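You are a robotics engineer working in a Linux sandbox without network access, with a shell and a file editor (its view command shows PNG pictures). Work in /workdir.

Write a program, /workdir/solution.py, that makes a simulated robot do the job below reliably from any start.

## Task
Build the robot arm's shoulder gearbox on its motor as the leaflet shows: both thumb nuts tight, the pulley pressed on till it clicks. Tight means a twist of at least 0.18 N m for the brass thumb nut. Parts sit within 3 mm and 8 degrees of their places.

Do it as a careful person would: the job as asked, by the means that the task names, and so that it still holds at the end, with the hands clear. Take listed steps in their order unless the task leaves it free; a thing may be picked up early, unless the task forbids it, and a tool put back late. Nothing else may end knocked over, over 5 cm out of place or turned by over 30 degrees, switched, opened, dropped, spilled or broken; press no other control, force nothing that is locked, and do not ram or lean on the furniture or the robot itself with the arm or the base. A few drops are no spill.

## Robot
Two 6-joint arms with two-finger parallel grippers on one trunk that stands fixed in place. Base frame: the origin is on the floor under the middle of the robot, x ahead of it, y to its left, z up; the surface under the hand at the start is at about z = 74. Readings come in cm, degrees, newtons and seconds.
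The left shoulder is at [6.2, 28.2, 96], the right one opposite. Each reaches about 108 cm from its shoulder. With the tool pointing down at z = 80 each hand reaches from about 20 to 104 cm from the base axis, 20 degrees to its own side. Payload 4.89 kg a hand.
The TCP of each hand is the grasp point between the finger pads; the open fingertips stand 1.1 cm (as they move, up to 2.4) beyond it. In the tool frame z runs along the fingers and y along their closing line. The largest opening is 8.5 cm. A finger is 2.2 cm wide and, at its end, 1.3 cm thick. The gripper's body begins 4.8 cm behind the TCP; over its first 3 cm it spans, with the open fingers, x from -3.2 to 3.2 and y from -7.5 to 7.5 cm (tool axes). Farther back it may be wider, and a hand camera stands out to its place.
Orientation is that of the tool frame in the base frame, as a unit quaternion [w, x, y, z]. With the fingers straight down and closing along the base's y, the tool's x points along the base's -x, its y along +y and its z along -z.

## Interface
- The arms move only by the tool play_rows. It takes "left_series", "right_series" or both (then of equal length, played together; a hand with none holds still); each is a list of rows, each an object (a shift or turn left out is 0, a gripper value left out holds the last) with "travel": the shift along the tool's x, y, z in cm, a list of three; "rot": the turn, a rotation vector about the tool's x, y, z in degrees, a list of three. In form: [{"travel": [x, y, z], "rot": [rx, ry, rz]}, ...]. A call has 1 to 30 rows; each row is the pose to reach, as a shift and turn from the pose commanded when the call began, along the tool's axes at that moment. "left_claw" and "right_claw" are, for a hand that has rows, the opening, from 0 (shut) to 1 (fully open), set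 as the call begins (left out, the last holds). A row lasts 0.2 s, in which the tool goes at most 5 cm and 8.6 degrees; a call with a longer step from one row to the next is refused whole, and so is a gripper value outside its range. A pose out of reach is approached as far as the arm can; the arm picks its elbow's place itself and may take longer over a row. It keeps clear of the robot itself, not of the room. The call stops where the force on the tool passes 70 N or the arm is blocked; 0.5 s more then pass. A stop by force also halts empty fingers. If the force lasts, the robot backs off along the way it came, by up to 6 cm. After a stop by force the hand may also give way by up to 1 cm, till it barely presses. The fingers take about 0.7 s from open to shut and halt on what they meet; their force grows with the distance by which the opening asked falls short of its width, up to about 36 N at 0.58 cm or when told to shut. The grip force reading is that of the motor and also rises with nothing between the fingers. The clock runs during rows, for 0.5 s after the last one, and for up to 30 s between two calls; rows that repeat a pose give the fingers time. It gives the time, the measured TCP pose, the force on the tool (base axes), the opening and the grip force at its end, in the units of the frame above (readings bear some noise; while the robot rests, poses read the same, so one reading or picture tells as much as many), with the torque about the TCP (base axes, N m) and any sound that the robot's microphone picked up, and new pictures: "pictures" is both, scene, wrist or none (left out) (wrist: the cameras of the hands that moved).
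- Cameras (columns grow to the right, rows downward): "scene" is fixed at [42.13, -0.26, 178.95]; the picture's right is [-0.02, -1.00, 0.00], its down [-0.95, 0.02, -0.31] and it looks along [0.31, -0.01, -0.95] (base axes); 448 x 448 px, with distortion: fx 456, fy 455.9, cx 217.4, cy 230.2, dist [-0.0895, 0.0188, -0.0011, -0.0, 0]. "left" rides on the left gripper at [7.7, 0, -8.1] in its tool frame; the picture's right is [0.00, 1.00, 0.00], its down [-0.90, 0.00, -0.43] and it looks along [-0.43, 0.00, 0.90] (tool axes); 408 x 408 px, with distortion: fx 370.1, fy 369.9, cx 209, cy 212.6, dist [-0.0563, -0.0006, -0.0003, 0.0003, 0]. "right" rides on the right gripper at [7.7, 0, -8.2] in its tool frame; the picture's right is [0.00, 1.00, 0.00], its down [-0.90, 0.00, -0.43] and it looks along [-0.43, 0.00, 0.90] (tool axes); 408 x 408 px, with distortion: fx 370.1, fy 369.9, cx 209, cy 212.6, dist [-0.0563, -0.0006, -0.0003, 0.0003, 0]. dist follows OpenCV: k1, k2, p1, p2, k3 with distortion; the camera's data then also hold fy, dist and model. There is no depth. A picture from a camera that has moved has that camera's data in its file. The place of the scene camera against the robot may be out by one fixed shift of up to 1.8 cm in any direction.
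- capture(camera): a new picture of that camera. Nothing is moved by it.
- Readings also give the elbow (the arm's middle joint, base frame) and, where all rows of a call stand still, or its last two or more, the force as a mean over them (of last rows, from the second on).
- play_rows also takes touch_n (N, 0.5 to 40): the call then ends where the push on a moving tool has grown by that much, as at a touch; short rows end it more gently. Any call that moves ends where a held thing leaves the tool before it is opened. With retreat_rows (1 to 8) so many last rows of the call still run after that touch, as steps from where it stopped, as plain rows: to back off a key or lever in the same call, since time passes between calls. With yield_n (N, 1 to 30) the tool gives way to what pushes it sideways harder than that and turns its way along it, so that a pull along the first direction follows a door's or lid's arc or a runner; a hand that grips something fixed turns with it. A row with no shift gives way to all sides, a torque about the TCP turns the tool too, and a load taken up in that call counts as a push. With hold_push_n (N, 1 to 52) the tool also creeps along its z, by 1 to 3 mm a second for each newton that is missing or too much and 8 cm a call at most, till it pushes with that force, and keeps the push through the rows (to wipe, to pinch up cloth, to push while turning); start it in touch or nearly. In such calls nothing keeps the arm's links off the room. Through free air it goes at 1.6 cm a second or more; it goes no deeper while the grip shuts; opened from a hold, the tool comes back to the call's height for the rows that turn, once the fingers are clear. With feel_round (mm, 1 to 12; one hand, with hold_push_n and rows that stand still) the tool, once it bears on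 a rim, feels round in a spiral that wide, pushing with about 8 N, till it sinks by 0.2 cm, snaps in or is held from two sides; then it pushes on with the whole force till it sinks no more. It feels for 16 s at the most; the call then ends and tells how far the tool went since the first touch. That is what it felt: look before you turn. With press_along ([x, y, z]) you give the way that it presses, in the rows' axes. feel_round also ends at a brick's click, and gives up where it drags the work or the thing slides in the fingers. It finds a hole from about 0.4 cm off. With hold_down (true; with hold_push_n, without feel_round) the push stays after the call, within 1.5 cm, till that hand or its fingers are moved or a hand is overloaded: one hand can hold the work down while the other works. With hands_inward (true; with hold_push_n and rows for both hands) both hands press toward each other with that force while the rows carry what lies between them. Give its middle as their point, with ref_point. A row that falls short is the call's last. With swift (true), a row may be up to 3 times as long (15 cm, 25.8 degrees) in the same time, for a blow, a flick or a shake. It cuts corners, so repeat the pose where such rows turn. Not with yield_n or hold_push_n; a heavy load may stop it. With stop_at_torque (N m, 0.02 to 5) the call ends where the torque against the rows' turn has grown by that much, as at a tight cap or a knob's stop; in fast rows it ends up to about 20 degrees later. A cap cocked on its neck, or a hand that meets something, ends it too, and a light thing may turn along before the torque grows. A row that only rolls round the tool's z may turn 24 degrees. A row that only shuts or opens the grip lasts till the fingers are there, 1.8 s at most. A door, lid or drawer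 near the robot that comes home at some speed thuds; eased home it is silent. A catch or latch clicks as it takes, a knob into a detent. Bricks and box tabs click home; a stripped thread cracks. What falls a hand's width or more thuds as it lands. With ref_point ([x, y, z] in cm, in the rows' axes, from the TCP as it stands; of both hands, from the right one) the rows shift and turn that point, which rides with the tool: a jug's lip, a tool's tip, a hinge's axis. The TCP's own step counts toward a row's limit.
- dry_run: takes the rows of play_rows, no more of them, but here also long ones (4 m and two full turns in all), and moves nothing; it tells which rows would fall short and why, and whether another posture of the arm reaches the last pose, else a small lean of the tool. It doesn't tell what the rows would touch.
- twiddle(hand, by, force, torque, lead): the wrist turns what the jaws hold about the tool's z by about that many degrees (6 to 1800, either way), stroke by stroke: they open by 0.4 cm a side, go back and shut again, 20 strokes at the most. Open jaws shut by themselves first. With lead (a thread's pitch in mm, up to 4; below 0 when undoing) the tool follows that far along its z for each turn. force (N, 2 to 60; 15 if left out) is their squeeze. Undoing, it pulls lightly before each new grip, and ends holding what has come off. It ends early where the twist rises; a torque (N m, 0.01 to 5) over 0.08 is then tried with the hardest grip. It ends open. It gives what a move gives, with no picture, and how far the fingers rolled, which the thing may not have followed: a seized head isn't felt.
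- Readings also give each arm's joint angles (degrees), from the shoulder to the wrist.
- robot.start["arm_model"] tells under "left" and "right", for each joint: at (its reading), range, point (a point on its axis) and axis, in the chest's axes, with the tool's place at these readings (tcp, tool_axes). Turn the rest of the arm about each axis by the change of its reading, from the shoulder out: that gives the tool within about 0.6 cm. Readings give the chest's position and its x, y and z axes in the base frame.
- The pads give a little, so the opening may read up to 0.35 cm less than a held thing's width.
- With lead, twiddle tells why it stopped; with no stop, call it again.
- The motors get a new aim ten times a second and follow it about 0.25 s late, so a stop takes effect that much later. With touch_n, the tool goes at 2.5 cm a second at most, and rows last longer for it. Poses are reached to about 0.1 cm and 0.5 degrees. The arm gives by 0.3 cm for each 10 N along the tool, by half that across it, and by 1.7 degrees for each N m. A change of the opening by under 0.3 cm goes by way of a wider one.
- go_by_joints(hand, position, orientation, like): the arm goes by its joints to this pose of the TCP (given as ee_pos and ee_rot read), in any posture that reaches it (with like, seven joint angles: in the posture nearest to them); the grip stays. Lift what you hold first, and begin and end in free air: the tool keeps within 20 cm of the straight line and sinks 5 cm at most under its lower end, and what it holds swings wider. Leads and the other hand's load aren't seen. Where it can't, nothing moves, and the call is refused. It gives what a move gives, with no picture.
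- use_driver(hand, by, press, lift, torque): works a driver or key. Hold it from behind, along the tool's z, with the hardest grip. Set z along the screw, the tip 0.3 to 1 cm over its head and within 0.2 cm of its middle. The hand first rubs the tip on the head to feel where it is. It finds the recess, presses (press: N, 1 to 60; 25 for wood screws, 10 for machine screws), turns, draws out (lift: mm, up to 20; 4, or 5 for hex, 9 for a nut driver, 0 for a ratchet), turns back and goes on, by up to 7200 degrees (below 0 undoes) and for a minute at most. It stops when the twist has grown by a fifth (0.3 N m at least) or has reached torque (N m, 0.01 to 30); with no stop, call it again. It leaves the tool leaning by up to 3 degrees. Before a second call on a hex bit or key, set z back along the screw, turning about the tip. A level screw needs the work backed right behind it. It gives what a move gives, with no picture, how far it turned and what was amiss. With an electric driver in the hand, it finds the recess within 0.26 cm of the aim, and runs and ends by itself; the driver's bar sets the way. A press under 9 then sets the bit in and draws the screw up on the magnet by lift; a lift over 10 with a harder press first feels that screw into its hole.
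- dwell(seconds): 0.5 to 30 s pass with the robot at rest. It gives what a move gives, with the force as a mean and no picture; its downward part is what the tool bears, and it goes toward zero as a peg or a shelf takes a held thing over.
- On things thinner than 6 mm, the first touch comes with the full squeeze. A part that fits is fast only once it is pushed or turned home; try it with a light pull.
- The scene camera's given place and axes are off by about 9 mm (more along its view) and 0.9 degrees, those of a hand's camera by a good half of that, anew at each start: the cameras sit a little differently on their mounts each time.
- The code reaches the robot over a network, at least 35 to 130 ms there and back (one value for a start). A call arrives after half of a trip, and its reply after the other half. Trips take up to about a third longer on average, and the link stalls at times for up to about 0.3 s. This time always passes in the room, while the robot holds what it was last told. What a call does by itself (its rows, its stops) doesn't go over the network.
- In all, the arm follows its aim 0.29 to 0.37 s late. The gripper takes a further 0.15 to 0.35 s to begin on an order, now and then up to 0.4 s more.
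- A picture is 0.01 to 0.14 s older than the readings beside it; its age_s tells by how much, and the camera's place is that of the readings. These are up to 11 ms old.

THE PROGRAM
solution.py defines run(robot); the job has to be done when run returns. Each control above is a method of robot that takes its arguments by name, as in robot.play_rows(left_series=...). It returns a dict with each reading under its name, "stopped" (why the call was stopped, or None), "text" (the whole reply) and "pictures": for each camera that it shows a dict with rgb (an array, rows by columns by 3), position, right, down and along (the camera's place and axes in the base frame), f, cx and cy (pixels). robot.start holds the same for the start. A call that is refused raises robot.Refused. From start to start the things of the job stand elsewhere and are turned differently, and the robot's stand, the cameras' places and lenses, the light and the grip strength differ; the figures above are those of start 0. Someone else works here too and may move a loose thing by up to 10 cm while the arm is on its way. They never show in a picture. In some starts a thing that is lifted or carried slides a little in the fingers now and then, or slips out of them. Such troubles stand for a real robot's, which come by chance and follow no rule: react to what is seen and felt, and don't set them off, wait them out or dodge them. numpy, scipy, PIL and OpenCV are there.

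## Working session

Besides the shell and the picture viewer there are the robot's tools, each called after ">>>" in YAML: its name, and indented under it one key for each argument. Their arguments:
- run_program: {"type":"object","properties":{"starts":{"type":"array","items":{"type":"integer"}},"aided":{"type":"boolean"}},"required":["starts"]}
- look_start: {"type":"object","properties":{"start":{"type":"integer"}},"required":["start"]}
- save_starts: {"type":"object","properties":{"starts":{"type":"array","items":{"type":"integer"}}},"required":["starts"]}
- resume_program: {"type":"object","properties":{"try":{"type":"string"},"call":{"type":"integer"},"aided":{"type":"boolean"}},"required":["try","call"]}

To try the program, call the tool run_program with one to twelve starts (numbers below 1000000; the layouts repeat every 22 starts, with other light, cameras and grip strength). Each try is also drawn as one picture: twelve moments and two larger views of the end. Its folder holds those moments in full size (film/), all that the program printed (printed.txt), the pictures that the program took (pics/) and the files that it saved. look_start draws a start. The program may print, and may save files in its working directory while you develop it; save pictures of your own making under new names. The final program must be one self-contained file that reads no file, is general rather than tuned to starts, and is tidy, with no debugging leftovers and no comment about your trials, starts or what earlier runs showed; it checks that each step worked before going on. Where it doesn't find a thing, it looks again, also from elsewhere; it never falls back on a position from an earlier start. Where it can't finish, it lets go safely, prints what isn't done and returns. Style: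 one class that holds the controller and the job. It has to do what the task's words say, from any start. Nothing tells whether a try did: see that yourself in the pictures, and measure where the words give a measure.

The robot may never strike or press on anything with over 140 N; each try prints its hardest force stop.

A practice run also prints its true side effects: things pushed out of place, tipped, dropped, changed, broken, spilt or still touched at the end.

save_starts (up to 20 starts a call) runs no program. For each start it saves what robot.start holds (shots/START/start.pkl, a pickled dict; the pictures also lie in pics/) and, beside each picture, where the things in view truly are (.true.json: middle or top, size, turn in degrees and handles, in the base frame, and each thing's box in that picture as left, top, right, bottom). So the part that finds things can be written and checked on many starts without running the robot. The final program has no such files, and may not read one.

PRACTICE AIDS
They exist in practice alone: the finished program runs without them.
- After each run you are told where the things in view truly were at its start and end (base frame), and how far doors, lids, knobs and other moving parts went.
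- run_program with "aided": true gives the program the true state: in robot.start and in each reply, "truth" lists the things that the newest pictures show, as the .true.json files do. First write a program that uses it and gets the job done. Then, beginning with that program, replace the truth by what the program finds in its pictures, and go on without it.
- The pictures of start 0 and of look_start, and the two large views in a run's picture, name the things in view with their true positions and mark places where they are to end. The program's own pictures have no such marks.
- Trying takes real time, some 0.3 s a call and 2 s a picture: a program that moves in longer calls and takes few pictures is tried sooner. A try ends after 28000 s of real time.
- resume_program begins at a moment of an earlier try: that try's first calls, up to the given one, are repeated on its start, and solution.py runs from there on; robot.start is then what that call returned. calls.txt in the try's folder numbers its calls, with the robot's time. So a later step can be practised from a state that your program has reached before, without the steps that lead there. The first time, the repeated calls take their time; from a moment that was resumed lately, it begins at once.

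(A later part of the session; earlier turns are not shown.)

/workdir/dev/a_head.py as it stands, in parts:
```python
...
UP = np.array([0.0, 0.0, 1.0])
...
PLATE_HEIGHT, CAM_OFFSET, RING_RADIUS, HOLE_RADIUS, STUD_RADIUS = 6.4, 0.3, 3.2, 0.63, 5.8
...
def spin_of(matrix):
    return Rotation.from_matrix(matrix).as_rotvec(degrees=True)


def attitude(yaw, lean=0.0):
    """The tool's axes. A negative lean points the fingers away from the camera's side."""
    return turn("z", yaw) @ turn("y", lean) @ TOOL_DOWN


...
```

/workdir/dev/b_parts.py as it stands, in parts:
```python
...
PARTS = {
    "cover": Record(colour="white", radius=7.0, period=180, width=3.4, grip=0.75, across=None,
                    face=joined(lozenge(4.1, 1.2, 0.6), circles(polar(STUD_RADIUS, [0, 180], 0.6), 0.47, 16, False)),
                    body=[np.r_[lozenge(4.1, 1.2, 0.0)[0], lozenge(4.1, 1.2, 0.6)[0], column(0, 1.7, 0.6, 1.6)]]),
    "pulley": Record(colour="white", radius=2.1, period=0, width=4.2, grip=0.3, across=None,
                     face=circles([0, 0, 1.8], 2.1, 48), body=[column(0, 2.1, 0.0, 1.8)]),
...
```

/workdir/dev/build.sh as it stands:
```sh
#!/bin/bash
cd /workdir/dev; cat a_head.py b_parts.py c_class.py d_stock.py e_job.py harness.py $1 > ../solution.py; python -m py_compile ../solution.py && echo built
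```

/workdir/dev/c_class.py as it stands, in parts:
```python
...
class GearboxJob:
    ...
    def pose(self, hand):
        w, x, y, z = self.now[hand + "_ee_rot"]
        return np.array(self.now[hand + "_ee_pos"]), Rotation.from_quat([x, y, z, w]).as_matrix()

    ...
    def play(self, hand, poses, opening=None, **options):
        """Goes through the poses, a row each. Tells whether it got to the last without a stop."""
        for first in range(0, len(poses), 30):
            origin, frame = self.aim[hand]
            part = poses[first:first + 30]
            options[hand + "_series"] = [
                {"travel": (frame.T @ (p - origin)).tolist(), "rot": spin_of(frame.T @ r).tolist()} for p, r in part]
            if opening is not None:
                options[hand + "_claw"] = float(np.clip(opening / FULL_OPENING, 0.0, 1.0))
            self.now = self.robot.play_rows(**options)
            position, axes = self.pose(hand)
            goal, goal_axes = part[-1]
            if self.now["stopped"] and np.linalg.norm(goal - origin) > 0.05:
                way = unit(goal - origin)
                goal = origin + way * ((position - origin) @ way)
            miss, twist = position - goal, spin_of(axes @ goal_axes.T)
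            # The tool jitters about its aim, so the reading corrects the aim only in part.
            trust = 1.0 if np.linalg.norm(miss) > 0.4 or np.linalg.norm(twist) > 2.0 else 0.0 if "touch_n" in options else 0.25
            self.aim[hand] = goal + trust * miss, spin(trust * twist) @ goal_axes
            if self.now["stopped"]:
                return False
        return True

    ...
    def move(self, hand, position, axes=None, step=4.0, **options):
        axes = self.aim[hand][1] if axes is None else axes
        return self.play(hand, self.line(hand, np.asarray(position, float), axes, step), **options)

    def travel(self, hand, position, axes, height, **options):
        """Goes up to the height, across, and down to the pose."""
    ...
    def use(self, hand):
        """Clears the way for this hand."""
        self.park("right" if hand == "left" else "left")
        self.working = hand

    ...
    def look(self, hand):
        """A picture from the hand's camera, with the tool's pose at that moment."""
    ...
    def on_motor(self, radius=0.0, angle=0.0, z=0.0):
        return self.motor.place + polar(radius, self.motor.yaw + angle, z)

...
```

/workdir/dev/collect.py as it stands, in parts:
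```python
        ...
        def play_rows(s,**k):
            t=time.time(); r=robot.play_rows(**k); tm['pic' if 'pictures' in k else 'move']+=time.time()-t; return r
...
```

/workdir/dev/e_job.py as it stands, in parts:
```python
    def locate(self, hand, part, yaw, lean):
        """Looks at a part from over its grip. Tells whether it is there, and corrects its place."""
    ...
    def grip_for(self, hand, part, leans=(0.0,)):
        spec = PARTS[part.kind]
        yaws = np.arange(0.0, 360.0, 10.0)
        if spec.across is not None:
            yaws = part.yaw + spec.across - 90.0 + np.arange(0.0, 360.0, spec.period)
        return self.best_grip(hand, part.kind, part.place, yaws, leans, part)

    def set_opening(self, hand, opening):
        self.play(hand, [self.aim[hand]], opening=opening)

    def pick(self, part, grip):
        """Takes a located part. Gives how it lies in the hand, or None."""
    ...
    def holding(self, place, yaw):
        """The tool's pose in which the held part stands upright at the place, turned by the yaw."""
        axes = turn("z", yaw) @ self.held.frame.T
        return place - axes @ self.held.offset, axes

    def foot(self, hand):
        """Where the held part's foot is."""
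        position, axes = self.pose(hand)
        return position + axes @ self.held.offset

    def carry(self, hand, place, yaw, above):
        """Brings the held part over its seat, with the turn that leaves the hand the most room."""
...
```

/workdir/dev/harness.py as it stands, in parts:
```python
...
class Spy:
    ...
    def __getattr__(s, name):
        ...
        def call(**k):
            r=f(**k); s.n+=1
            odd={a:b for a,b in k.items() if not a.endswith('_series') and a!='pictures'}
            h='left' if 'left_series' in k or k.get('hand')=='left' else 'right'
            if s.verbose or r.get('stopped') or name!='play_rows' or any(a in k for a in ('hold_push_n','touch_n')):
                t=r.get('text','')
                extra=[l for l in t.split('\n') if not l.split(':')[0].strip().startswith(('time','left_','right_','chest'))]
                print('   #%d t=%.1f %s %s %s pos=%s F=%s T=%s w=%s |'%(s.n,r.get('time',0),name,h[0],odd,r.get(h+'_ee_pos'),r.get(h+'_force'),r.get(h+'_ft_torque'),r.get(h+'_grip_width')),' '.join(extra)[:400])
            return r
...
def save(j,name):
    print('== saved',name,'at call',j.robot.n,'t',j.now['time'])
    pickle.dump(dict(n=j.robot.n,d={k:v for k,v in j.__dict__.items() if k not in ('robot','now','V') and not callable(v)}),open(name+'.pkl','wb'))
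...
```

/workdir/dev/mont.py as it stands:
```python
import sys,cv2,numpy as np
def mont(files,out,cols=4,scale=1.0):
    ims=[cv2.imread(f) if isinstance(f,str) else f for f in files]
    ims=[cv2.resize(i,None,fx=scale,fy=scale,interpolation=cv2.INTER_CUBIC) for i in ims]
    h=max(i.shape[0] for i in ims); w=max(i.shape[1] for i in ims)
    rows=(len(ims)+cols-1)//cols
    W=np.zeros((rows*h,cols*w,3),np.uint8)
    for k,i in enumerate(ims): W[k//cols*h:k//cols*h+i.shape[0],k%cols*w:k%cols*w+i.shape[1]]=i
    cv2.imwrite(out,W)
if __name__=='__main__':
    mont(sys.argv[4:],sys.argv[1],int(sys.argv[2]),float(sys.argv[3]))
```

View /tmp/m.png

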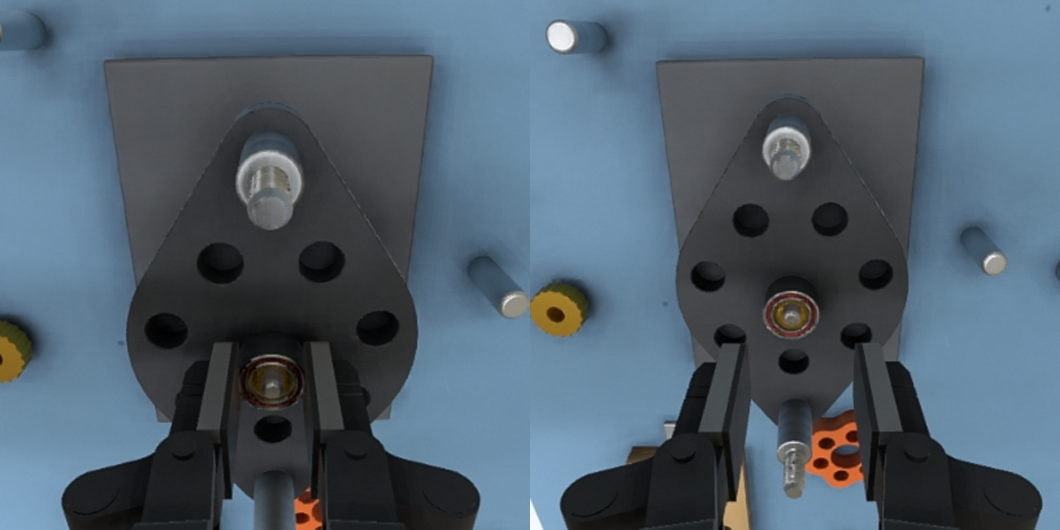

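```bash
cd /workdir/dev; cat >> e_job.py <<'E'

    def feel(self, hand, force, width):
        """Lets the tool feel for a hole in a spiral, and push home."""
        self.now = self.robot.play_rows(**{hand + "_series": [{}] * 3}, hold_push_n=force, feel_round=width)
        self.aim[hand] = self.pose(hand)

    def lower(self, hand, place, yaw, force=12.0):
        """Lowers the held part into its seat. Tells whether it got to the bottom."""
        for width in (2.0, 3.0, 4.0):
            self.move(hand, *self.holding(place - 0.3 * UP, yaw), step=0.2, touch_n=5.0)
            print("lowered", self.foot(hand) - place)
            if self.foot(hand)[2] - place[2] < 0.15:
                return True
            self.feel(hand, force, width)
            print("felt", self.foot(hand) - place)
            if self.foot(hand)[2] - place[2] < 0.15:
                return True
            self.move(hand, *self.holding(np.r_[place[:2], self.foot(hand)[2] + 0.4], yaw), step=0.3)
        return False

    def release(self, hand, rise=2.0):
        self.set_opening(hand, PARTS[self.held.kind].width + 0.6)
        self.held = None
        self.move(hand, self.aim[hand][0] + rise * UP, step=0.8)
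E
python - <<'E'
s=open('/workdir/dev/c_class.py').read()
s=s.replace("            # The tool jitters about","            if np.linalg.norm(miss) > 0.15: print('miss', miss, twist, len(part), goal - origin)\n            # The tool jitters about")
open('/workdir/dev/c_class.py','w').write(s)
s=open('/workdir/dev/harness.py').read()
s=s.replace("startswith(('time','left_','right_','chest'))]","startswith(('time','left_','right_','chest','left joints','right joints'))]")
s=s.replace("' '.join(extra)[:400]","' '.join(extra).replace('the force on the tool changed by as much as was asked; the commanded pose now lies on the row\\'s line, as far along as the tool got','TOUCH')[:400]")
open('/workdir/dev/harness.py','w').write(s)
E
cat > x3.py <<'E'
STATE='/workdir/runs/012_start0/s1.pkl'
def experiment(j):
    h='left'; j.aim[h]=j.pose(h); j.held=None; j.robot.n=99
    j.fitted.append(Record(kind='bearing',place=j.on_motor(CAM_OFFSET),yaw=0))
    def get(kind):
        for part in sorted([p for p in j.parts if p.kind==kind],key=lambda p:np.linalg.norm(p.place-j.shoulder[h])):
            g=j.grip_for(h,part); print(g)
            if g is None: continue
            j.locate(h,part,g.yaw,g.lean); g=j.grip_for(h,part); j.pick(part,g); j.look(h); return
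    get('disc')
    seat=j.on_motor(CAM_OFFSET)
    yaw=j.carry(h,seat,j.motor.yaw+30,2.2); j.look(h); save(j,'s2')
    print(j.lower(h,seat,yaw)); j.look(h); j.release(h,4); j.look(h)
    j.fitted.append(Record(kind='disc',place=seat,yaw=yaw)); save(j,'s3')
    for k in (0,3,4):
        get('pin')
        seat=j.on_motor(RING_RADIUS,k*360/7,-1.0)
        yaw=j.carry(h,seat,0,2.6); j.look(h)
        print(j.lower(h,seat,yaw)); j.release(h,4)
        j.fitted.append(Record(kind='pin',place=seat,yaw=yaw))
    j.look(h); save(j,'s4')
E
./build.sh x3.py
```

```text
built
```

>>> resume_program:
  try: "013_start0"
  call: 99

```text
start 0: the program ran to its end; ended at 292 s after 74 calls; force stops 0; side effects: none; picture: runs/014_start0/film.png
truly, at the start (base frame, cm): steel bearing middle [95.7, 7.8, 74.6], turned 27.0 degrees; steel bearing middle [71.4, 14.0, 74.6], turned -114.0 degrees; orange lobed disc middle [84.0, -4.2, 74.6], turned 109.0 degrees; steel ring pin middle [72.8, 19.0, 75.7], turned -64.0 degrees; steel ring pin middle [84.5, -14.3, 75.7], turned 155.0 degrees; steel ring pin middle [82.1, 24.3, 75.7], turned 122.0 degrees; steel ring pin middle [89.9, 9.6, 75.7], turned 145.0 degrees; steel ring pin middle [88.6, 23.8, 75.7], turned 51.0 degrees; steel ring pin middle [66.1, -14.5, 75.7], turned -22.0 degrees; steel ring pin middle [65.7, 11.6, 75.7], turned -71.0 degrees; teal output rotor middle [76.8, 45.8, 76.8], turned 6.0 degrees; white gearbox cover middle [97.1, 36.3, 74.8], turned 15.0 degrees; brass thumb nut middle [64.9, -20.8, 74.7], turned 109.0 degrees; brass thumb nut middle [68.7, 6.2, 74.7], turned -94.0 degrees; white timing pulley middle [93.4, -11.1, 74.9], turned -168.0 degrees; shoulder motor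 middle [81.0, 10.0, 79.3], turned -90.0 degrees
truly, at the end (base frame, cm): steel bearing middle [95.7, 7.8, 74.6], turned 27.0 degrees; steel bearing middle [81.0, 9.7, 81.0], turned 167.0 degrees; orange lobed disc middle [81.0, 9.7, 81.0], turned 90.0 degrees; steel ring pin middle [82.4, 12.9, 81.1], turned -134.0 degrees; steel ring pin middle [84.5, -14.3, 75.7], turned 155.0 degrees; steel ring pin middle [79.6, 12.9, 81.1], turned 132.0 degrees; steel ring pin middle [89.9, 9.6, 75.7], turned 145.0 degrees; steel ring pin middle [66.1, -14.5, 75.7], turned -22.0 degrees; steel ring pin middle [81.0, 6.8, 81.1], turned -141.0 degrees; white gearbox cover middle [97.1, 36.3, 74.8], turned 15.0 degrees; brass thumb nut middle [64.9, -20.8, 74.7], turned 109.0 degrees; brass thumb nut middle [68.7, 6.2, 74.7], turned -94.0 degrees; white timing pulley middle [93.4, -11.1, 74.9], turned -168.0 degrees; shoulder motor middle [81.0, 10.0, 79.3], turned -90.0 degrees; leaflet middle [113.2, 6.7, 87.3], turned -88.0 degrees
```

```bash
cd /workdir; cat runs/014_start0/out.txt;  python dev/mont.py /tmp/m.png 4 1 $(ls runs/014_start0/pics/*.png | tail -n +2 | head -16)
```

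```text
namespace(hand='left', yaw=np.float64(-40.0), lean=0.0, room=np.float64(2.2144329317562352), cost=np.float64(-0.9703794483137955), opening=6.0)
miss [-0.22  0.02  0.15] [ 0. -0.  0.] 2 [0.   0.   4.65]
miss [-0.224 -0.223  0.13 ] [-0.185  0.054  0.115] 7 [  2.749 -14.352  -0.037]
miss [-0.084 -0.143  0.076] [-0.213 -0.19   0.119] 1 [ 0.056  0.056 -3.038]
locate disc [84.004 -4.357 73.994] 0.826 [83.904 -4.157 73.994] [84.022 -4.236 73.994] 18.635 0.952
miss [-0.122 -0.164  0.077] [ 0.119 -0.192  0.002] 1 [0.039 0.156 0.   ]
miss [-0.202  0.086  0.216] [-0.107  0.04  -0.109] 5 [  0.03    0.041 -11.139]
   #106 t=171.2 play_rows l {'touch_n': 4.0} pos=[83.86, -4.25, 76.24] F=[0.0, 0.3, -0.8] T=[-0.02, 0.01, -0.01] w=6.05 | 
miss [-0.162 -0.014 -0.104] [-0.107  0.04  -0.109] 5 [ 0.05  -0.022 -1.604]
miss [-0.162 -0.014 -0.084] [-0.255 -0.026 -0.109] 1 [0. 0. 0.]
gripped disc 5.1 35.5 [-0.105  0.124  2.266] [-0.7, -0.2, -0.5] [-0.191 -0.02  -0.082]
miss [-0.142 -0.014 -0.074] [-0.191 -0.02  -0.082] 3 [0.04  0.003 2.021]
seat grip namespace(hand='left', yaw=np.float64(-60.21143550928865), lean=0.0, room=np.float64(1.5080802166855092), cost=np.float64(-0.9227484047423056), opening=5.6)
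miss [ 0.026  0.27  -0.06 ] [-0.105  0.016 -0.045] 4 [-3.036 14.027 -0.02 ]
== saved s2 at call 113 t 180.3
   #114 t=182.5 play_rows l {'touch_n': 5.0} pos=[80.88, 9.68, 83.95] F=[-0.1, 0.0, 0.2] T=[-0.04, 0.04, 0.0] w=5.1 | stopped in row 8 (left hand): TOUCH
lowered [-0.074 -0.114  1.291]
   #115 t=187.4 play_rows l {'hold_push_n': 12.0, 'feel_round': 2.0} pos=[80.92, 9.84, 82.64] F=[-0.5, 0.1, 1.5] T=[-0.02, -0.03, -0.01] w=5.1 | the left tool went since the first touch: [0.08, 0.13, -1.3] stopped in row 3 (left hand): it sank and bears again, or is held from two sides; the commanded pose is now the measured one
felt [-0.036  0.052 -0.02 ]
True
== saved s3 at call 119 t 192.1
namespace(hand='left', yaw=np.float64(340.0), lean=0.0, room=np.float64(5.216317657299629), cost=np.float64(-0.9924869389826786), opening=2.2)
miss [ 0.119 -0.185  0.11 ] [ 0.    -0.     0.025] 2 [0.    0.    5.355]
miss [ 0.246  0.057 -0.014] [-0.093  0.133 -0.282] 1 [ 0.001 -0.022 -2.998]
locate pin [65.704 11.543 73.994] 1.0 [65.704 11.643 73.994] [65.712 11.613 73.994] 0.0 1.0
miss [ 0.148  0.077 -0.021] [-0.113  0.02   0.19 ] 1 [-0.053  0.056  0.   ]
   #126 t=201.5 play_rows l {'touch_n': 4.0} pos=[65.78, 11.63, 78.79] F=[-0.9, 0.3, -0.9] T=[-0.02, 0.01, 0.01] w=2.17 | 
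gripped pin 1.2 36.2 [ 0.042 -0.075  4.805] [-0.3, -0.1, 0.2] [0.354 0.025 0.142]
seat grip namespace(hand='left', yaw=np.float64(270.19056423406107), lean=0.0, room=np.float64(0.9220348404255144), cost=np.float64(-0.7987527327268378), opening=1.7999999999999998)
miss [-0.274 -0.048 -0.16 ] [0.2   0.146 0.107] 3 [ 0.     0.    11.196]
miss [-0.152 -0.181 -0.08 ] [-0.191 -0.379 -0.191] 10 [15.326 -4.885  0.04 ]
   #134 t=214.8 play_rows l {'touch_n': 5.0} pos=[80.98, 6.73, 84.19] F=[0.1, 0.3, 0.1] T=[0.04, 0.0, -0.02] w=1.2 | stopped in row 15 (left hand): TOUCH
lowered [ 0.016  0.003 -0.009]
True
namespace(hand='left', yaw=np.float64(350.0), lean=0.0, room=np.float64(3.393452610680586), cost=np.float64(-0.9969282099355778), opening=2.2)
miss [ 0.262  0.225 -0.25 ] [ 0.12   0.015 -0.061] 1 [0.    0.    3.805]
miss [-0.304 -0.183  0.22 ] [-0.238 -0.094  0.016] 11 [-8.476 11.943  0.25 ]
miss [-0.184 -0.013  0.056] [-0.228  0.02  -0.098] 1 [ 0.304  0.183 -3.226]
locate pin [72.754 18.893 73.994] 1.0 [72.754 18.993 73.994] [72.749 18.997 73.994] -0.0 1.0
miss [-0.129 -0.147 -0.055] [ 0.228 -0.02  -0.098] 4 [ 0.007  0.002 -8.611]
   #143 t=227.8 play_rows l {'touch_n': 4.0} pos=[72.81, 18.95, 78.76] F=[0.4, -0.3, 0.5] T=[0.01, 0.02, 0.01] w=2.22 | 
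gripped pin 1.16 35.9 [0.059 0.028 4.756] [-0.2, 0.0, -0.2] [ 0.171 -0.015 -0.074]
seat grip namespace(hand='left', yaw=np.float64(279.90170726010086), lean=0.0, room=np.float64(1.2026212910365897), cost=np.float64(-0.885565701152717), opening=1.7999999999999998)
miss [ 0.083  0.14  -0.01 ] [ 0.128 -0.011 -0.055] 3 [ 0.     0.    11.216]
   #151 t=240.2 play_rows l {'touch_n': 5.0} pos=[82.56, 12.78, 85.15] F=[-0.1, 0.5, 0.3] T=[0.0, 0.04, -0.04] w=1.16 | stopped in row 11 (left hand): TOUCH
miss [ 0.183 -0.022  0.002] [-0.046  0.06   0.326] 15 [ 0.015  0.007 -1.612]
lowered [ 0.166 -0.031  1.   ]
   #152 t=244.8 play_rows l {'hold_push_n': 12.0, 'feel_round': 2.0} pos=[82.38, 12.76, 84.15] F=[-0.5, 0.3, 1.5] T=[0.04, 0.01, 0.0] w=1.16 | the left tool went since the first touch: [-0.18, -0.01, -1.0] stopped in row 3 (left hand): it sank and bears again, or is held from two sides; the commanded pose is now the measured one
felt [0.008 0.005 0.001]
True
namespace(hand='left', yaw=np.float64(20.0), lean=0.0, room=np.float64(1.2828852564079496), cost=np.float64(-0.9612924570584276), opening=2.2)
miss [ 0.018  0.202 -0.2  ] [-0.   -0.    0.03] 1 [0.    0.    3.865]
locate pin [82.054 24.293 73.994] 1.0 [82.054 24.193 73.994] [82.026 24.253 73.994] 0.0 1.0
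miss [ 0.094 -0.123 -0.031] [-0.113 -0.02  -0.077] 1 [-0.052 -0.027  0.   ]
miss [ 0.094 -0.143 -0.135] [-0.02   0.113 -0.077] 4 [-0.023  0.031 -8.568]
   #161 t=258.8 play_rows l {'touch_n': 4.0} pos=[81.93, 24.25, 78.71] F=[-0.6, 0.0, -0.1] T=[-0.01, -0.03, 0.0] w=2.27 | 
gripped pin 1.16 35.2 [-0.092 -0.03   4.716] [1.0, 0.1, 0.7] [ 0.     0.    -0.058]
seat grip namespace(hand='left', yaw=np.float64(29.923033196268314), lean=0.0, room=np.float64(0.6425740558022408), cost=np.float64(-0.5729712284707074), opening=1.7999999999999998)
miss [-0.177 -0.088  0.08 ] [-0.02   0.113 -0.043] 3 [ 0.     0.    11.196]
   #169 t=269.8 play_rows l {'touch_n': 5.0} pos=[79.55, 12.83, 84.88] F=[-2.7, -0.8, -1.3] T=[-0.03, 0.15, 0.01] w=1.16 | stopped in row 12 (left hand): TOUCH
lowered [-0.019 -0.006  0.77 ]
   #170 t=287.7 play_rows l {'hold_push_n': 12.0, 'feel_round': 2.0} pos=[79.54, 12.82, 84.04] F=[0.7, 2.4, 7.4] T=[0.09, -0.04, 0.03] w=1.16 | the left tool went since the first touch: [-0.03, -0.02, -0.05]
felt [ 0.057 -0.005 -0.069]
True
miss [-0.14  -0.223 -0.32 ] [-0.036  0.465  0.869] 5 [0. 0. 4.]
== saved s4 at call 173 t 291.9
```

View /tmp/m.png

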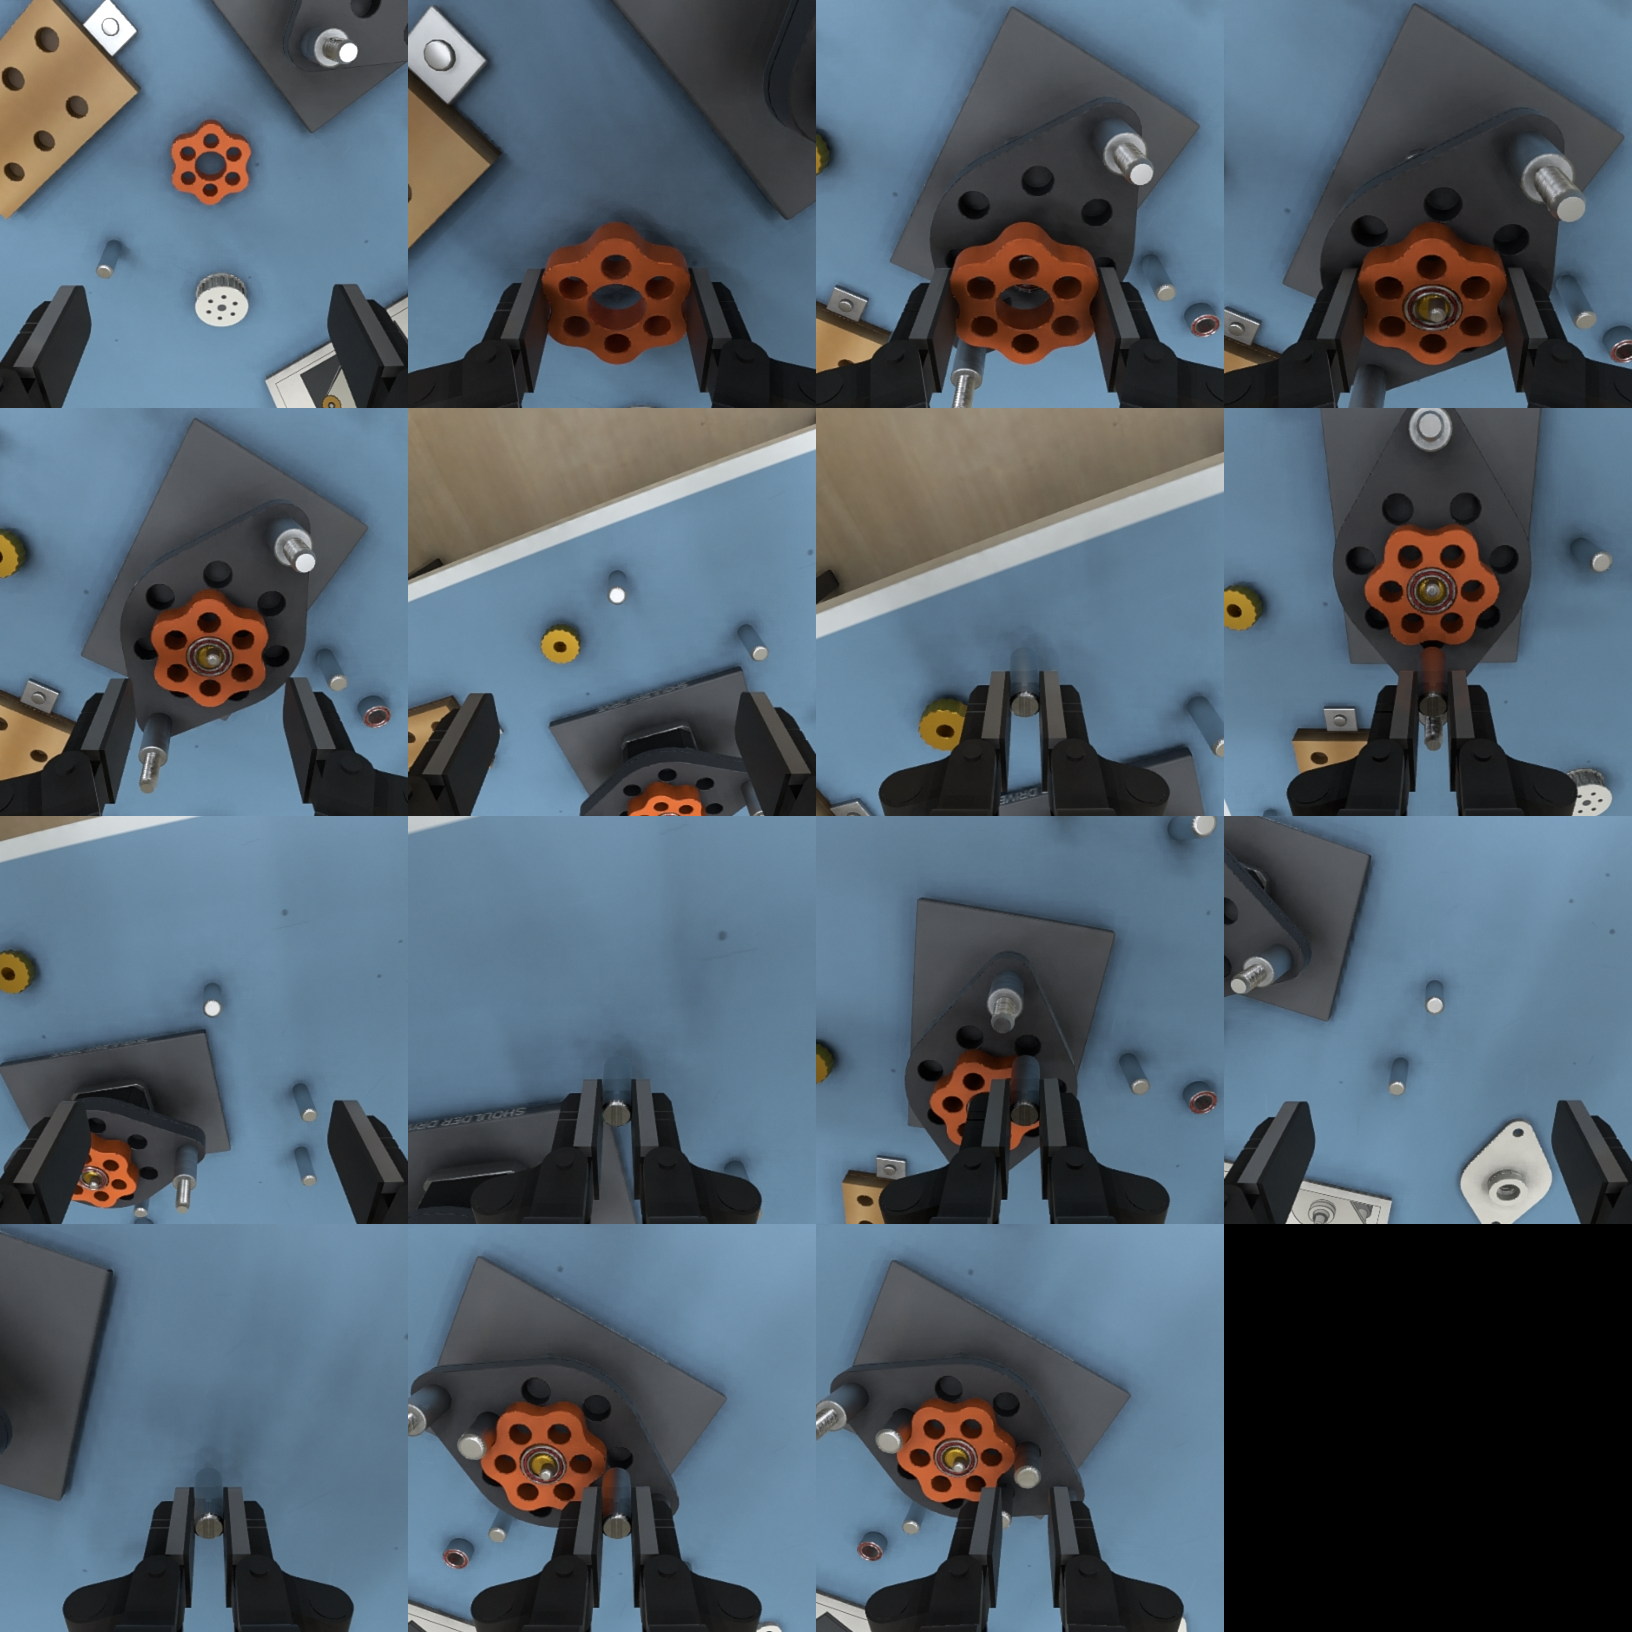

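```bash
cd /workdir/dev; cat > x4.py <<'E'
STATE='/workdir/runs/010_start0/s0.pkl'
def experiment(j):
    h='left'; j.use(h)
    j.travel(h,np.array([81,10,92.]),attitude(0),93)
    p0,R0=j.pose(h); cur=np.zeros(3); R0=attitude(0)
    def go(t,step=4.,still=0,**k):
        nonlocal cur
        t=np.array(t,float); n=max(1,int(np.ceil(np.linalg.norm(t-cur)/step)))
        rows=[{'travel':(R0.T@((t-cur)*min(1,(i+1)/n))).tolist()} for i in range(n+still)]
        j.now=j.robot.r.play_rows(left_series=rows,**k); cur=t
        p,R=j.pose(h); print(t,step,still,'miss',p-p0-t,spin_of(R@R0.T),j.now['left_joint angles'])
    for k in range(3): go([0,0,4]); go([0,0,0])
    for k in range(3): go([0,0,4],0.5); go([0,0,0],0.5)
    for k in range(2): go([0,0,4],4,4); go([0,0,0],4,4)
    for k in range(2): go([10,0,0]); go([0,0,0]); go([0,-10,0]); go([0,0,0])
    for k in range(1,9): go([0.05*k,0,0])
    for k in range(7,-1,-1): go([0.05*k,0,0])
    for k in range(1,9): go([0,0.05*k,0])
    for k in range(7,-1,-1): go([0,0.05*k,0])
    for k in range(1,12): go([0,0,-0.2*k])
E
./build.sh x4.py
```

```text
built
```

>>> resume_program:
  try: "010_start0"
  call: 77

```text
start 0: the program ran to its end; ended at 207 s after 69 calls; force stops 0; side effects: none; picture: runs/015_start0/film.png
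truly, at the start (base frame, cm): steel bearing middle [95.7, 7.8, 74.6], turned 27.0 degrees; steel bearing middle [71.4, 14.0, 74.6], turned -114.0 degrees; orange lobed disc middle [84.0, -4.2, 74.6], turned 109.0 degrees; steel ring pin middle [72.8, 19.0, 75.7], turned -64.0 degrees; steel ring pin middle [84.5, -14.3, 75.7], turned 155.0 degrees; steel ring pin middle [82.1, 24.3, 75.7], turned 122.0 degrees; steel ring pin middle [89.9, 9.6, 75.7], turned 145.0 degrees; steel ring pin middle [88.6, 23.8, 75.7], turned 51.0 degrees; steel ring pin middle [66.1, -14.5, 75.7], turned -22.0 degrees; steel ring pin middle [65.7, 11.6, 75.7], turned -71.0 degrees; teal output rotor middle [76.8, 45.8, 76.8], turned 6.0 degrees; white gearbox cover middle [97.1, 36.3, 74.8], turned 15.0 degrees; brass thumb nut middle [64.9, -20.8, 74.7], turned 109.0 degrees; brass thumb nut middle [68.7, 6.2, 74.7], turned -94.0 degrees; white timing pulley middle [93.4, -11.1, 74.9], turned -168.0 degrees; shoulder motor middle [81.0, 10.0, 79.3], turned -90.0 degrees
truly, at the end (base frame, cm): steel bearing middle [95.7, 7.8, 74.6], turned 27.0 degrees; steel bearing middle [71.4, 14.0, 74.6], turned -114.0 degrees; orange lobed disc middle [84.0, -4.2, 74.6], turned 109.0 degrees; steel ring pin middle [72.8, 19.0, 75.7], turned -64.0 degrees; steel ring pin middle [84.5, -14.3, 75.7], turned 155.0 degrees; steel ring pin middle [82.1, 24.3, 75.7], turned 122.0 degrees; steel ring pin middle [89.9, 9.6, 75.7], turned 145.0 degrees; steel ring pin middle [88.6, 23.8, 75.7], turned 51.0 degrees; steel ring pin middle [66.1, -14.5, 75.7], turned -22.0 degrees; steel ring pin middle [65.7, 11.6, 75.7], turned -71.0 degrees; white gearbox cover middle [97.1, 36.3, 74.8], turned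 15.0 degrees; brass thumb nut middle [64.9, -20.8, 74.7], turned 109.0 degrees; brass thumb nut middle [68.7, 6.2, 74.7], turned -94.0 degrees; white timing pulley middle [93.4, -11.1, 74.9], turned -168.0 degrees; shoulder motor middle [81.0, 10.0, 79.3], turned -90.0 degrees; leaflet middle [113.2, 6.7, 87.3], turned -88.0 degrees
```

```bash
cd /workdir; cat runs/015_start0/out.txt
```

```text
miss [-0.02  0.2   0.05] [0.115 0.115 0.115] 3 [-7.294 -7.058 -4.703]
miss [-0.04  0.15  0.06] [0.115 0.229 0.115] 1 [ 0.005 -0.05  -1.013]
[0. 0. 4.] 4.0 0 miss [0.23 0.11 0.1 ] [ 0.    -0.115  0.115] [13.5, 47.8, 0.0, 48.3, 96.2, 90.0, 13.6]
[0. 0. 0.] 4.0 0 miss [0.23 0.07 0.1 ] [ 0.    -0.115  0.115] [13.5, 48.9, 0.0, 52.3, 101.2, 90.0, 13.6]
[0. 0. 4.] 4.0 0 miss [ 0.31  0.22 -0.05] [ 0.    -0.229  0.115] [13.4, 47.8, 0.0, 48.5, 96.5, 90.0, 13.5]
[0. 0. 0.] 4.0 0 miss [0.35 0.23 0.05] [ 0.    -0.115  0.115] [13.3, 49.0, 0.0, 52.1, 101.2, 90.0, 13.4]
[0. 0. 4.] 4.0 0 miss [0.42 0.05 0.05] [ 0.    -0.115  0.115] [13.5, 48.2, 0.0, 47.8, 96.1, 90.1, 13.6]
[0. 0. 0.] 4.0 0 miss [0.29 0.01 0.13] [ 0.    -0.115  0.115] [13.5, 49.0, 0.0, 52.0, 101.0, 90.0, 13.6]
[0. 0. 4.] 0.5 0 miss [ 0.19 -0.11 -0.01] [ 0.    -0.115  0.115] [13.6, 47.9, 0.0, 48.3, 96.3, 90.0, 13.7]
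[0. 0. 0.] 0.5 0 miss [ 0.2  -0.09 -0.05] [ 0.    -0.115  0.115] [13.6, 49.0, 0.0, 52.3, 101.4, 90.0, 13.7]
[0. 0. 4.] 0.5 0 miss [ 0.14  0.   -0.12] [ 0.    -0.115  0.115] [13.5, 47.8, 0.0, 48.7, 96.6, 90.0, 13.6]
[0. 0. 0.] 0.5 0 miss [ 0.14 -0.23 -0.23] [ 0.    -0.115  0.115] [13.7, 49.0, 0.0, 52.5, 101.6, 90.0, 13.8]
[0. 0. 4.] 0.5 0 miss [ 0.21 -0.08 -0.17] [ 0.    -0.115  0.115] [13.6, 48.0, 0.0, 48.4, 96.5, 90.0, 13.7]
[0. 0. 0.] 0.5 0 miss [ 0.11 -0.05 -0.15] [ 0.    -0.115  0.115] [13.6, 48.9, 0.0, 52.7, 101.7, 90.0, 13.7]
[0. 0. 4.] 4 4 miss [-0.04  0.28 -0.24] [ 0.    -0.115  0.115] [13.4, 47.3, 0.0, 49.7, 97.1, 90.0, 13.5]
[0. 0. 0.] 4 4 miss [ 0.08  0.13 -0.23] [ 0.    -0.115  0.115] [13.5, 48.7, 0.0, 53.1, 101.9, 90.0, 13.6]
[0. 0. 4.] 4 4 miss [ 0.08  0.13 -0.34] [ 0.    -0.115  0.115] [13.5, 47.7, 0.0, 49.3, 97.0, 90.0, 13.6]
[0. 0. 0.] 4 4 miss [ 0.23 -0.3  -0.52] [ 0.    -0.115  0.115] [13.7, 49.3, 0.0, 52.4, 101.8, 90.0, 13.8]
[10.  0.  0.] 4.0 0 miss [-0.41 -0.03 -0.35] [ 0.    -0.344  0.115] [12.1, 74.8, 0.0, 2.3, 77.4, 90.0, 12.3]
[0. 0. 0.] 4.0 0 miss [-0.05  0.09 -0.48] [-0.115 -0.344  0.115] [13.5, 48.6, 0.0, 53.8, 102.7, 90.0, 13.6]
[  0. -10.   0.] 4.0 0 miss [-0.25 -0.04 -0.14] [ 0.    -0.344  0.115] [20.3, 56.5, 0.0, 38.4, 95.2, 90.2, 20.5]
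[0. 0. 0.] 4.0 0 miss [-0.28  0.03  0.04] [-0.229 -0.344  0.115] [13.6, 48.0, 0.0, 54.1, 102.5, 89.9, 13.7]
[10.  0.  0.] 4.0 0 miss [-0.22  0.09 -0.22] [-0.115 -0.573  0.115] [12.0, 75.3, 0.0, 1.1, 77.1, 90.0, 12.2]
[0. 0. 0.] 4.0 0 miss [ 0.07  0.05 -0.01] [-0.115 -0.573  0.229] [13.5, 48.4, 0.0, 53.5, 102.5, 90.0, 13.7]
[  0. -10.   0.] 4.0 0 miss [ 0.03 -0.12 -0.19] [-0.115 -0.573  0.229] [20.3, 56.9, 0.0, 37.9, 95.3, 90.1, 20.4]
[0. 0. 0.] 4.0 0 miss [-0.06 -0.11 -0.24] [-0.115 -0.573  0.115] [13.6, 48.4, 0.0, 53.7, 102.7, 90.0, 13.8]
[0.05 0.   0.  ] 4.0 0 miss [-0.11 -0.11 -0.24] [-0.115 -0.573  0.115] [13.7, 48.4, 0.0, 53.7, 102.7, 90.0, 13.8]
[0.1 0.  0. ] 4.0 0 miss [-0.15 -0.21 -0.13] [-0.115 -0.573  0.115] [13.7, 48.5, 0.0, 53.5, 102.5, 90.0, 13.9]
[0.15 0.   0.  ] 4.0 0 miss [-0.21 -0.11 -0.12] [-0.115 -0.573  0.115] [13.7, 48.4, 0.0, 53.6, 102.6, 90.0, 13.8]
[0.2 0.  0. ] 4.0 0 miss [-0.26 -0.11 -0.12] [-0.115 -0.573  0.115] [13.7, 48.4, 0.0, 53.6, 102.6, 90.0, 13.8]
[0.25 0.   0.  ] 4.0 0 miss [-0.31 -0.11 -0.12] [-0.115 -0.573  0.115] [13.7, 48.4, 0.0, 53.6, 102.6, 90.0, 13.8]
[0.3 0.  0. ] 4.0 0 miss [-0.23 -0.03 -0.15] [-0.115 -0.573  0.115] [13.6, 48.5, 0.0, 53.5, 102.5, 90.0, 13.7]
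[0.35 0.   0.  ] 4.0 0 miss [-0.21 -0.03 -0.15] [-0.115 -0.573  0.115] [13.6, 48.7, 0.0, 53.2, 102.4, 90.0, 13.7]
[0.4 0.  0. ] 4.0 0 miss [-0.26 -0.02 -0.15] [-0.115 -0.573  0.115] [13.6, 48.7, 0.0, 53.2, 102.4, 90.0, 13.7]
[0.35 0.   0.  ] 4.0 0 miss [-0.21 -0.02 -0.15] [-0.115 -0.573  0.115] [13.6, 48.7, 0.0, 53.2, 102.4, 90.0, 13.7]
[0.3 0.  0. ] 4.0 0 miss [-0.26  0.   -0.14] [-0.115 -0.573  0.115] [13.6, 48.5, 0.0, 53.5, 102.5, 90.0, 13.7]
[0.25 0.   0.  ] 4.0 0 miss [-0.3  -0.02 -0.14] [-0.115 -0.573  0.115] [13.6, 48.3, 0.0, 53.8, 102.6, 90.0, 13.7]
[0.2 0.  0. ] 4.0 0 miss [-0.24 -0.01 -0.16] [-0.115 -0.573  0.115] [13.6, 48.4, 0.0, 53.7, 102.6, 90.0, 13.7]
[0.15 0.   0.  ] 4.0 0 miss [-0.3   0.01 -0.15] [-0.115 -0.573  0.115] [13.6, 48.2, 0.0, 54.0, 102.8, 90.0, 13.7]
[0.1 0.  0. ] 4.0 0 miss [-0.25  0.01 -0.17] [-0.115 -0.573  0.115] [13.6, 48.2, 0.0, 54.0, 102.7, 90.0, 13.7]
[0.05 0.   0.  ] 4.0 0 miss [-0.2   0.01 -0.16] [-0.115 -0.573  0.115] [13.6, 48.2, 0.0, 54.0, 102.8, 90.0, 13.7]
[0. 0. 0.] 4.0 0 miss [-0.26 -0.09 -0.13] [-0.115 -0.573  0.115] [13.7, 48.1, 0.0, 54.2, 102.8, 90.0, 13.8]
[0.   0.05 0.  ] 4.0 0 miss [-0.16 -0.06 -0.17] [-0.115 -0.573  0.115] [13.6, 48.2, 0.0, 54.0, 102.7, 90.0, 13.7]
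[0.  0.1 0. ] 4.0 0 miss [-0.13 -0.01 -0.15] [-0.115 -0.573  0.115] [13.5, 48.1, 0.0, 54.2, 102.8, 90.0, 13.7]
[0.   0.15 0.  ] 4.0 0 miss [-0.13 -0.06 -0.16] [-0.115 -0.573  0.115] [13.5, 48.1, 0.0, 54.2, 102.8, 90.0, 13.7]
[0.  0.2 0. ] 4.0 0 miss [-0.14 -0.02 -0.15] [-0.115 -0.573  0.115] [13.4, 48.1, 0.0, 54.3, 102.9, 90.0, 13.6]
[0.   0.25 0.  ] 4.0 0 miss [-0.14 -0.07 -0.16] [-0.115 -0.573  0.115] [13.5, 48.1, 0.0, 54.3, 102.8, 90.0, 13.6]
[0.  0.3 0. ] 4.0 0 miss [-0.24 -0.   -0.16] [-0.115 -0.573  0.115] [13.4, 47.9, 0.0, 54.7, 103.0, 90.0, 13.5]
[0.   0.35 0.  ] 4.0 0 miss [-0.24 -0.05 -0.17] [-0.115 -0.573  0.115] [13.4, 47.9, 0.0, 54.7, 103.0, 90.0, 13.5]
[0.  0.4 0. ] 4.0 0 miss [-0.24 -0.1  -0.17] [-0.115 -0.573  0.115] [13.4, 47.9, 0.0, 54.7, 103.0, 90.0, 13.5]
[0.   0.35 0.  ] 4.0 0 miss [-0.33 -0.06 -0.16] [-0.115 -0.573  0.115] [13.4, 47.7, 0.0, 54.9, 103.2, 90.0, 13.6]
[0.  0.3 0. ] 4.0 0 miss [-0.33 -0.01 -0.15] [-0.115 -0.573  0.115] [13.4, 47.7, 0.0, 54.9, 103.1, 90.0, 13.6]
[0.   0.25 0.  ] 4.0 0 miss [-0.24  0.05 -0.15] [-0.115 -0.573  0.115] [13.4, 47.9, 0.0, 54.6, 103.0, 90.0, 13.5]
[0.  0.2 0. ] 4.0 0 miss [-0.23 -0.01 -0.14] [-0.115 -0.573  0.115] [13.5, 47.9, 0.0, 54.5, 103.0, 90.0, 13.6]
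[0.   0.15 0.  ] 4.0 0 miss [-0.26  0.05 -0.25] [-0.115 -0.573  0.115] [13.5, 48.0, 0.0, 54.6, 103.1, 90.0, 13.6]
[0.  0.1 0. ] 4.0 0 miss [-0.24 -0.02 -0.24] [-0.115 -0.573  0.115] [13.5, 48.0, 0.0, 54.5, 103.0, 90.0, 13.7]
[0.   0.05 0.  ] 4.0 0 miss [-0.24 -0.07 -0.13] [-0.115 -0.573  0.115] [13.6, 48.1, 0.0, 54.3, 102.9, 90.0, 13.8]
[0. 0. 0.] 4.0 0 miss [-0.14 -0.02 -0.27] [-0.115 -0.573  0.115] [13.6, 48.3, 0.0, 54.1, 102.8, 90.0, 13.7]
[ 0.   0.  -0.2] 4.0 0 miss [-0.24 -0.04 -0.15] [-0.115 -0.573  0.115] [13.6, 48.1, 0.0, 54.5, 103.1, 90.0, 13.8]
[ 0.   0.  -0.4] 4.0 0 miss [-0.25 -0.02 -0.17] [-0.115 -0.573  0.115] [13.6, 48.2, 0.0, 54.6, 103.3, 90.0, 13.8]
[ 0.   0.  -0.6] 4.0 0 miss [-0.36 -0.02 -0.18] [-0.115 -0.573  0.115] [13.6, 48.1, 0.0, 55.1, 103.7, 90.0, 13.8]
[ 0.   0.  -0.8] 4.0 0 miss [-0.25  0.07 -0.18] [-0.115 -0.573  0.115] [13.5, 48.3, 0.0, 55.1, 103.9, 90.0, 13.7]
[ 0.  0. -1.] 4.0 0 miss [-0.26  0.04 -0.2 ] [-0.115 -0.573  0.115] [13.6, 48.4, 0.0, 55.3, 104.1, 90.0, 13.7]
[ 0.   0.  -1.2] 4.0 0 miss [-0.29 -0.03 -0.19] [-0.115 -0.573  0.115] [13.6, 48.5, 0.0, 55.4, 104.3, 90.0, 13.8]
[ 0.   0.  -1.4] 4.0 0 miss [-0.29 -0.03 -0.19] [-0.115 -0.573  0.115] [13.6, 48.5, 0.0, 55.5, 104.6, 90.0, 13.8]
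[ 0.   0.  -1.6] 4.0 0 miss [-0.27 -0.04 -0.19] [-0.115 -0.573  0.115] [13.6, 48.6, 0.0, 55.7, 104.8, 90.0, 13.8]
[ 0.   0.  -1.8] 4.0 0 miss [-0.18  0.08 -0.19] [-0.115 -0.573  0.115] [13.5, 48.8, 0.0, 55.7, 105.0, 90.0, 13.7]
[ 0.  0. -2.] 4.0 0 miss [-0.19 -0.04 -0.2 ] [-0.115 -0.573  0.115] [13.6, 48.9, 0.0, 55.7, 105.2, 90.0, 13.8]
[ 0.   0.  -2.2] 4.0 0 miss [-0.27  0.08 -0.16] [-0.115 -0.573  0.115] [13.6, 48.8, 0.0, 56.3, 105.6, 90.0, 13.7]
```

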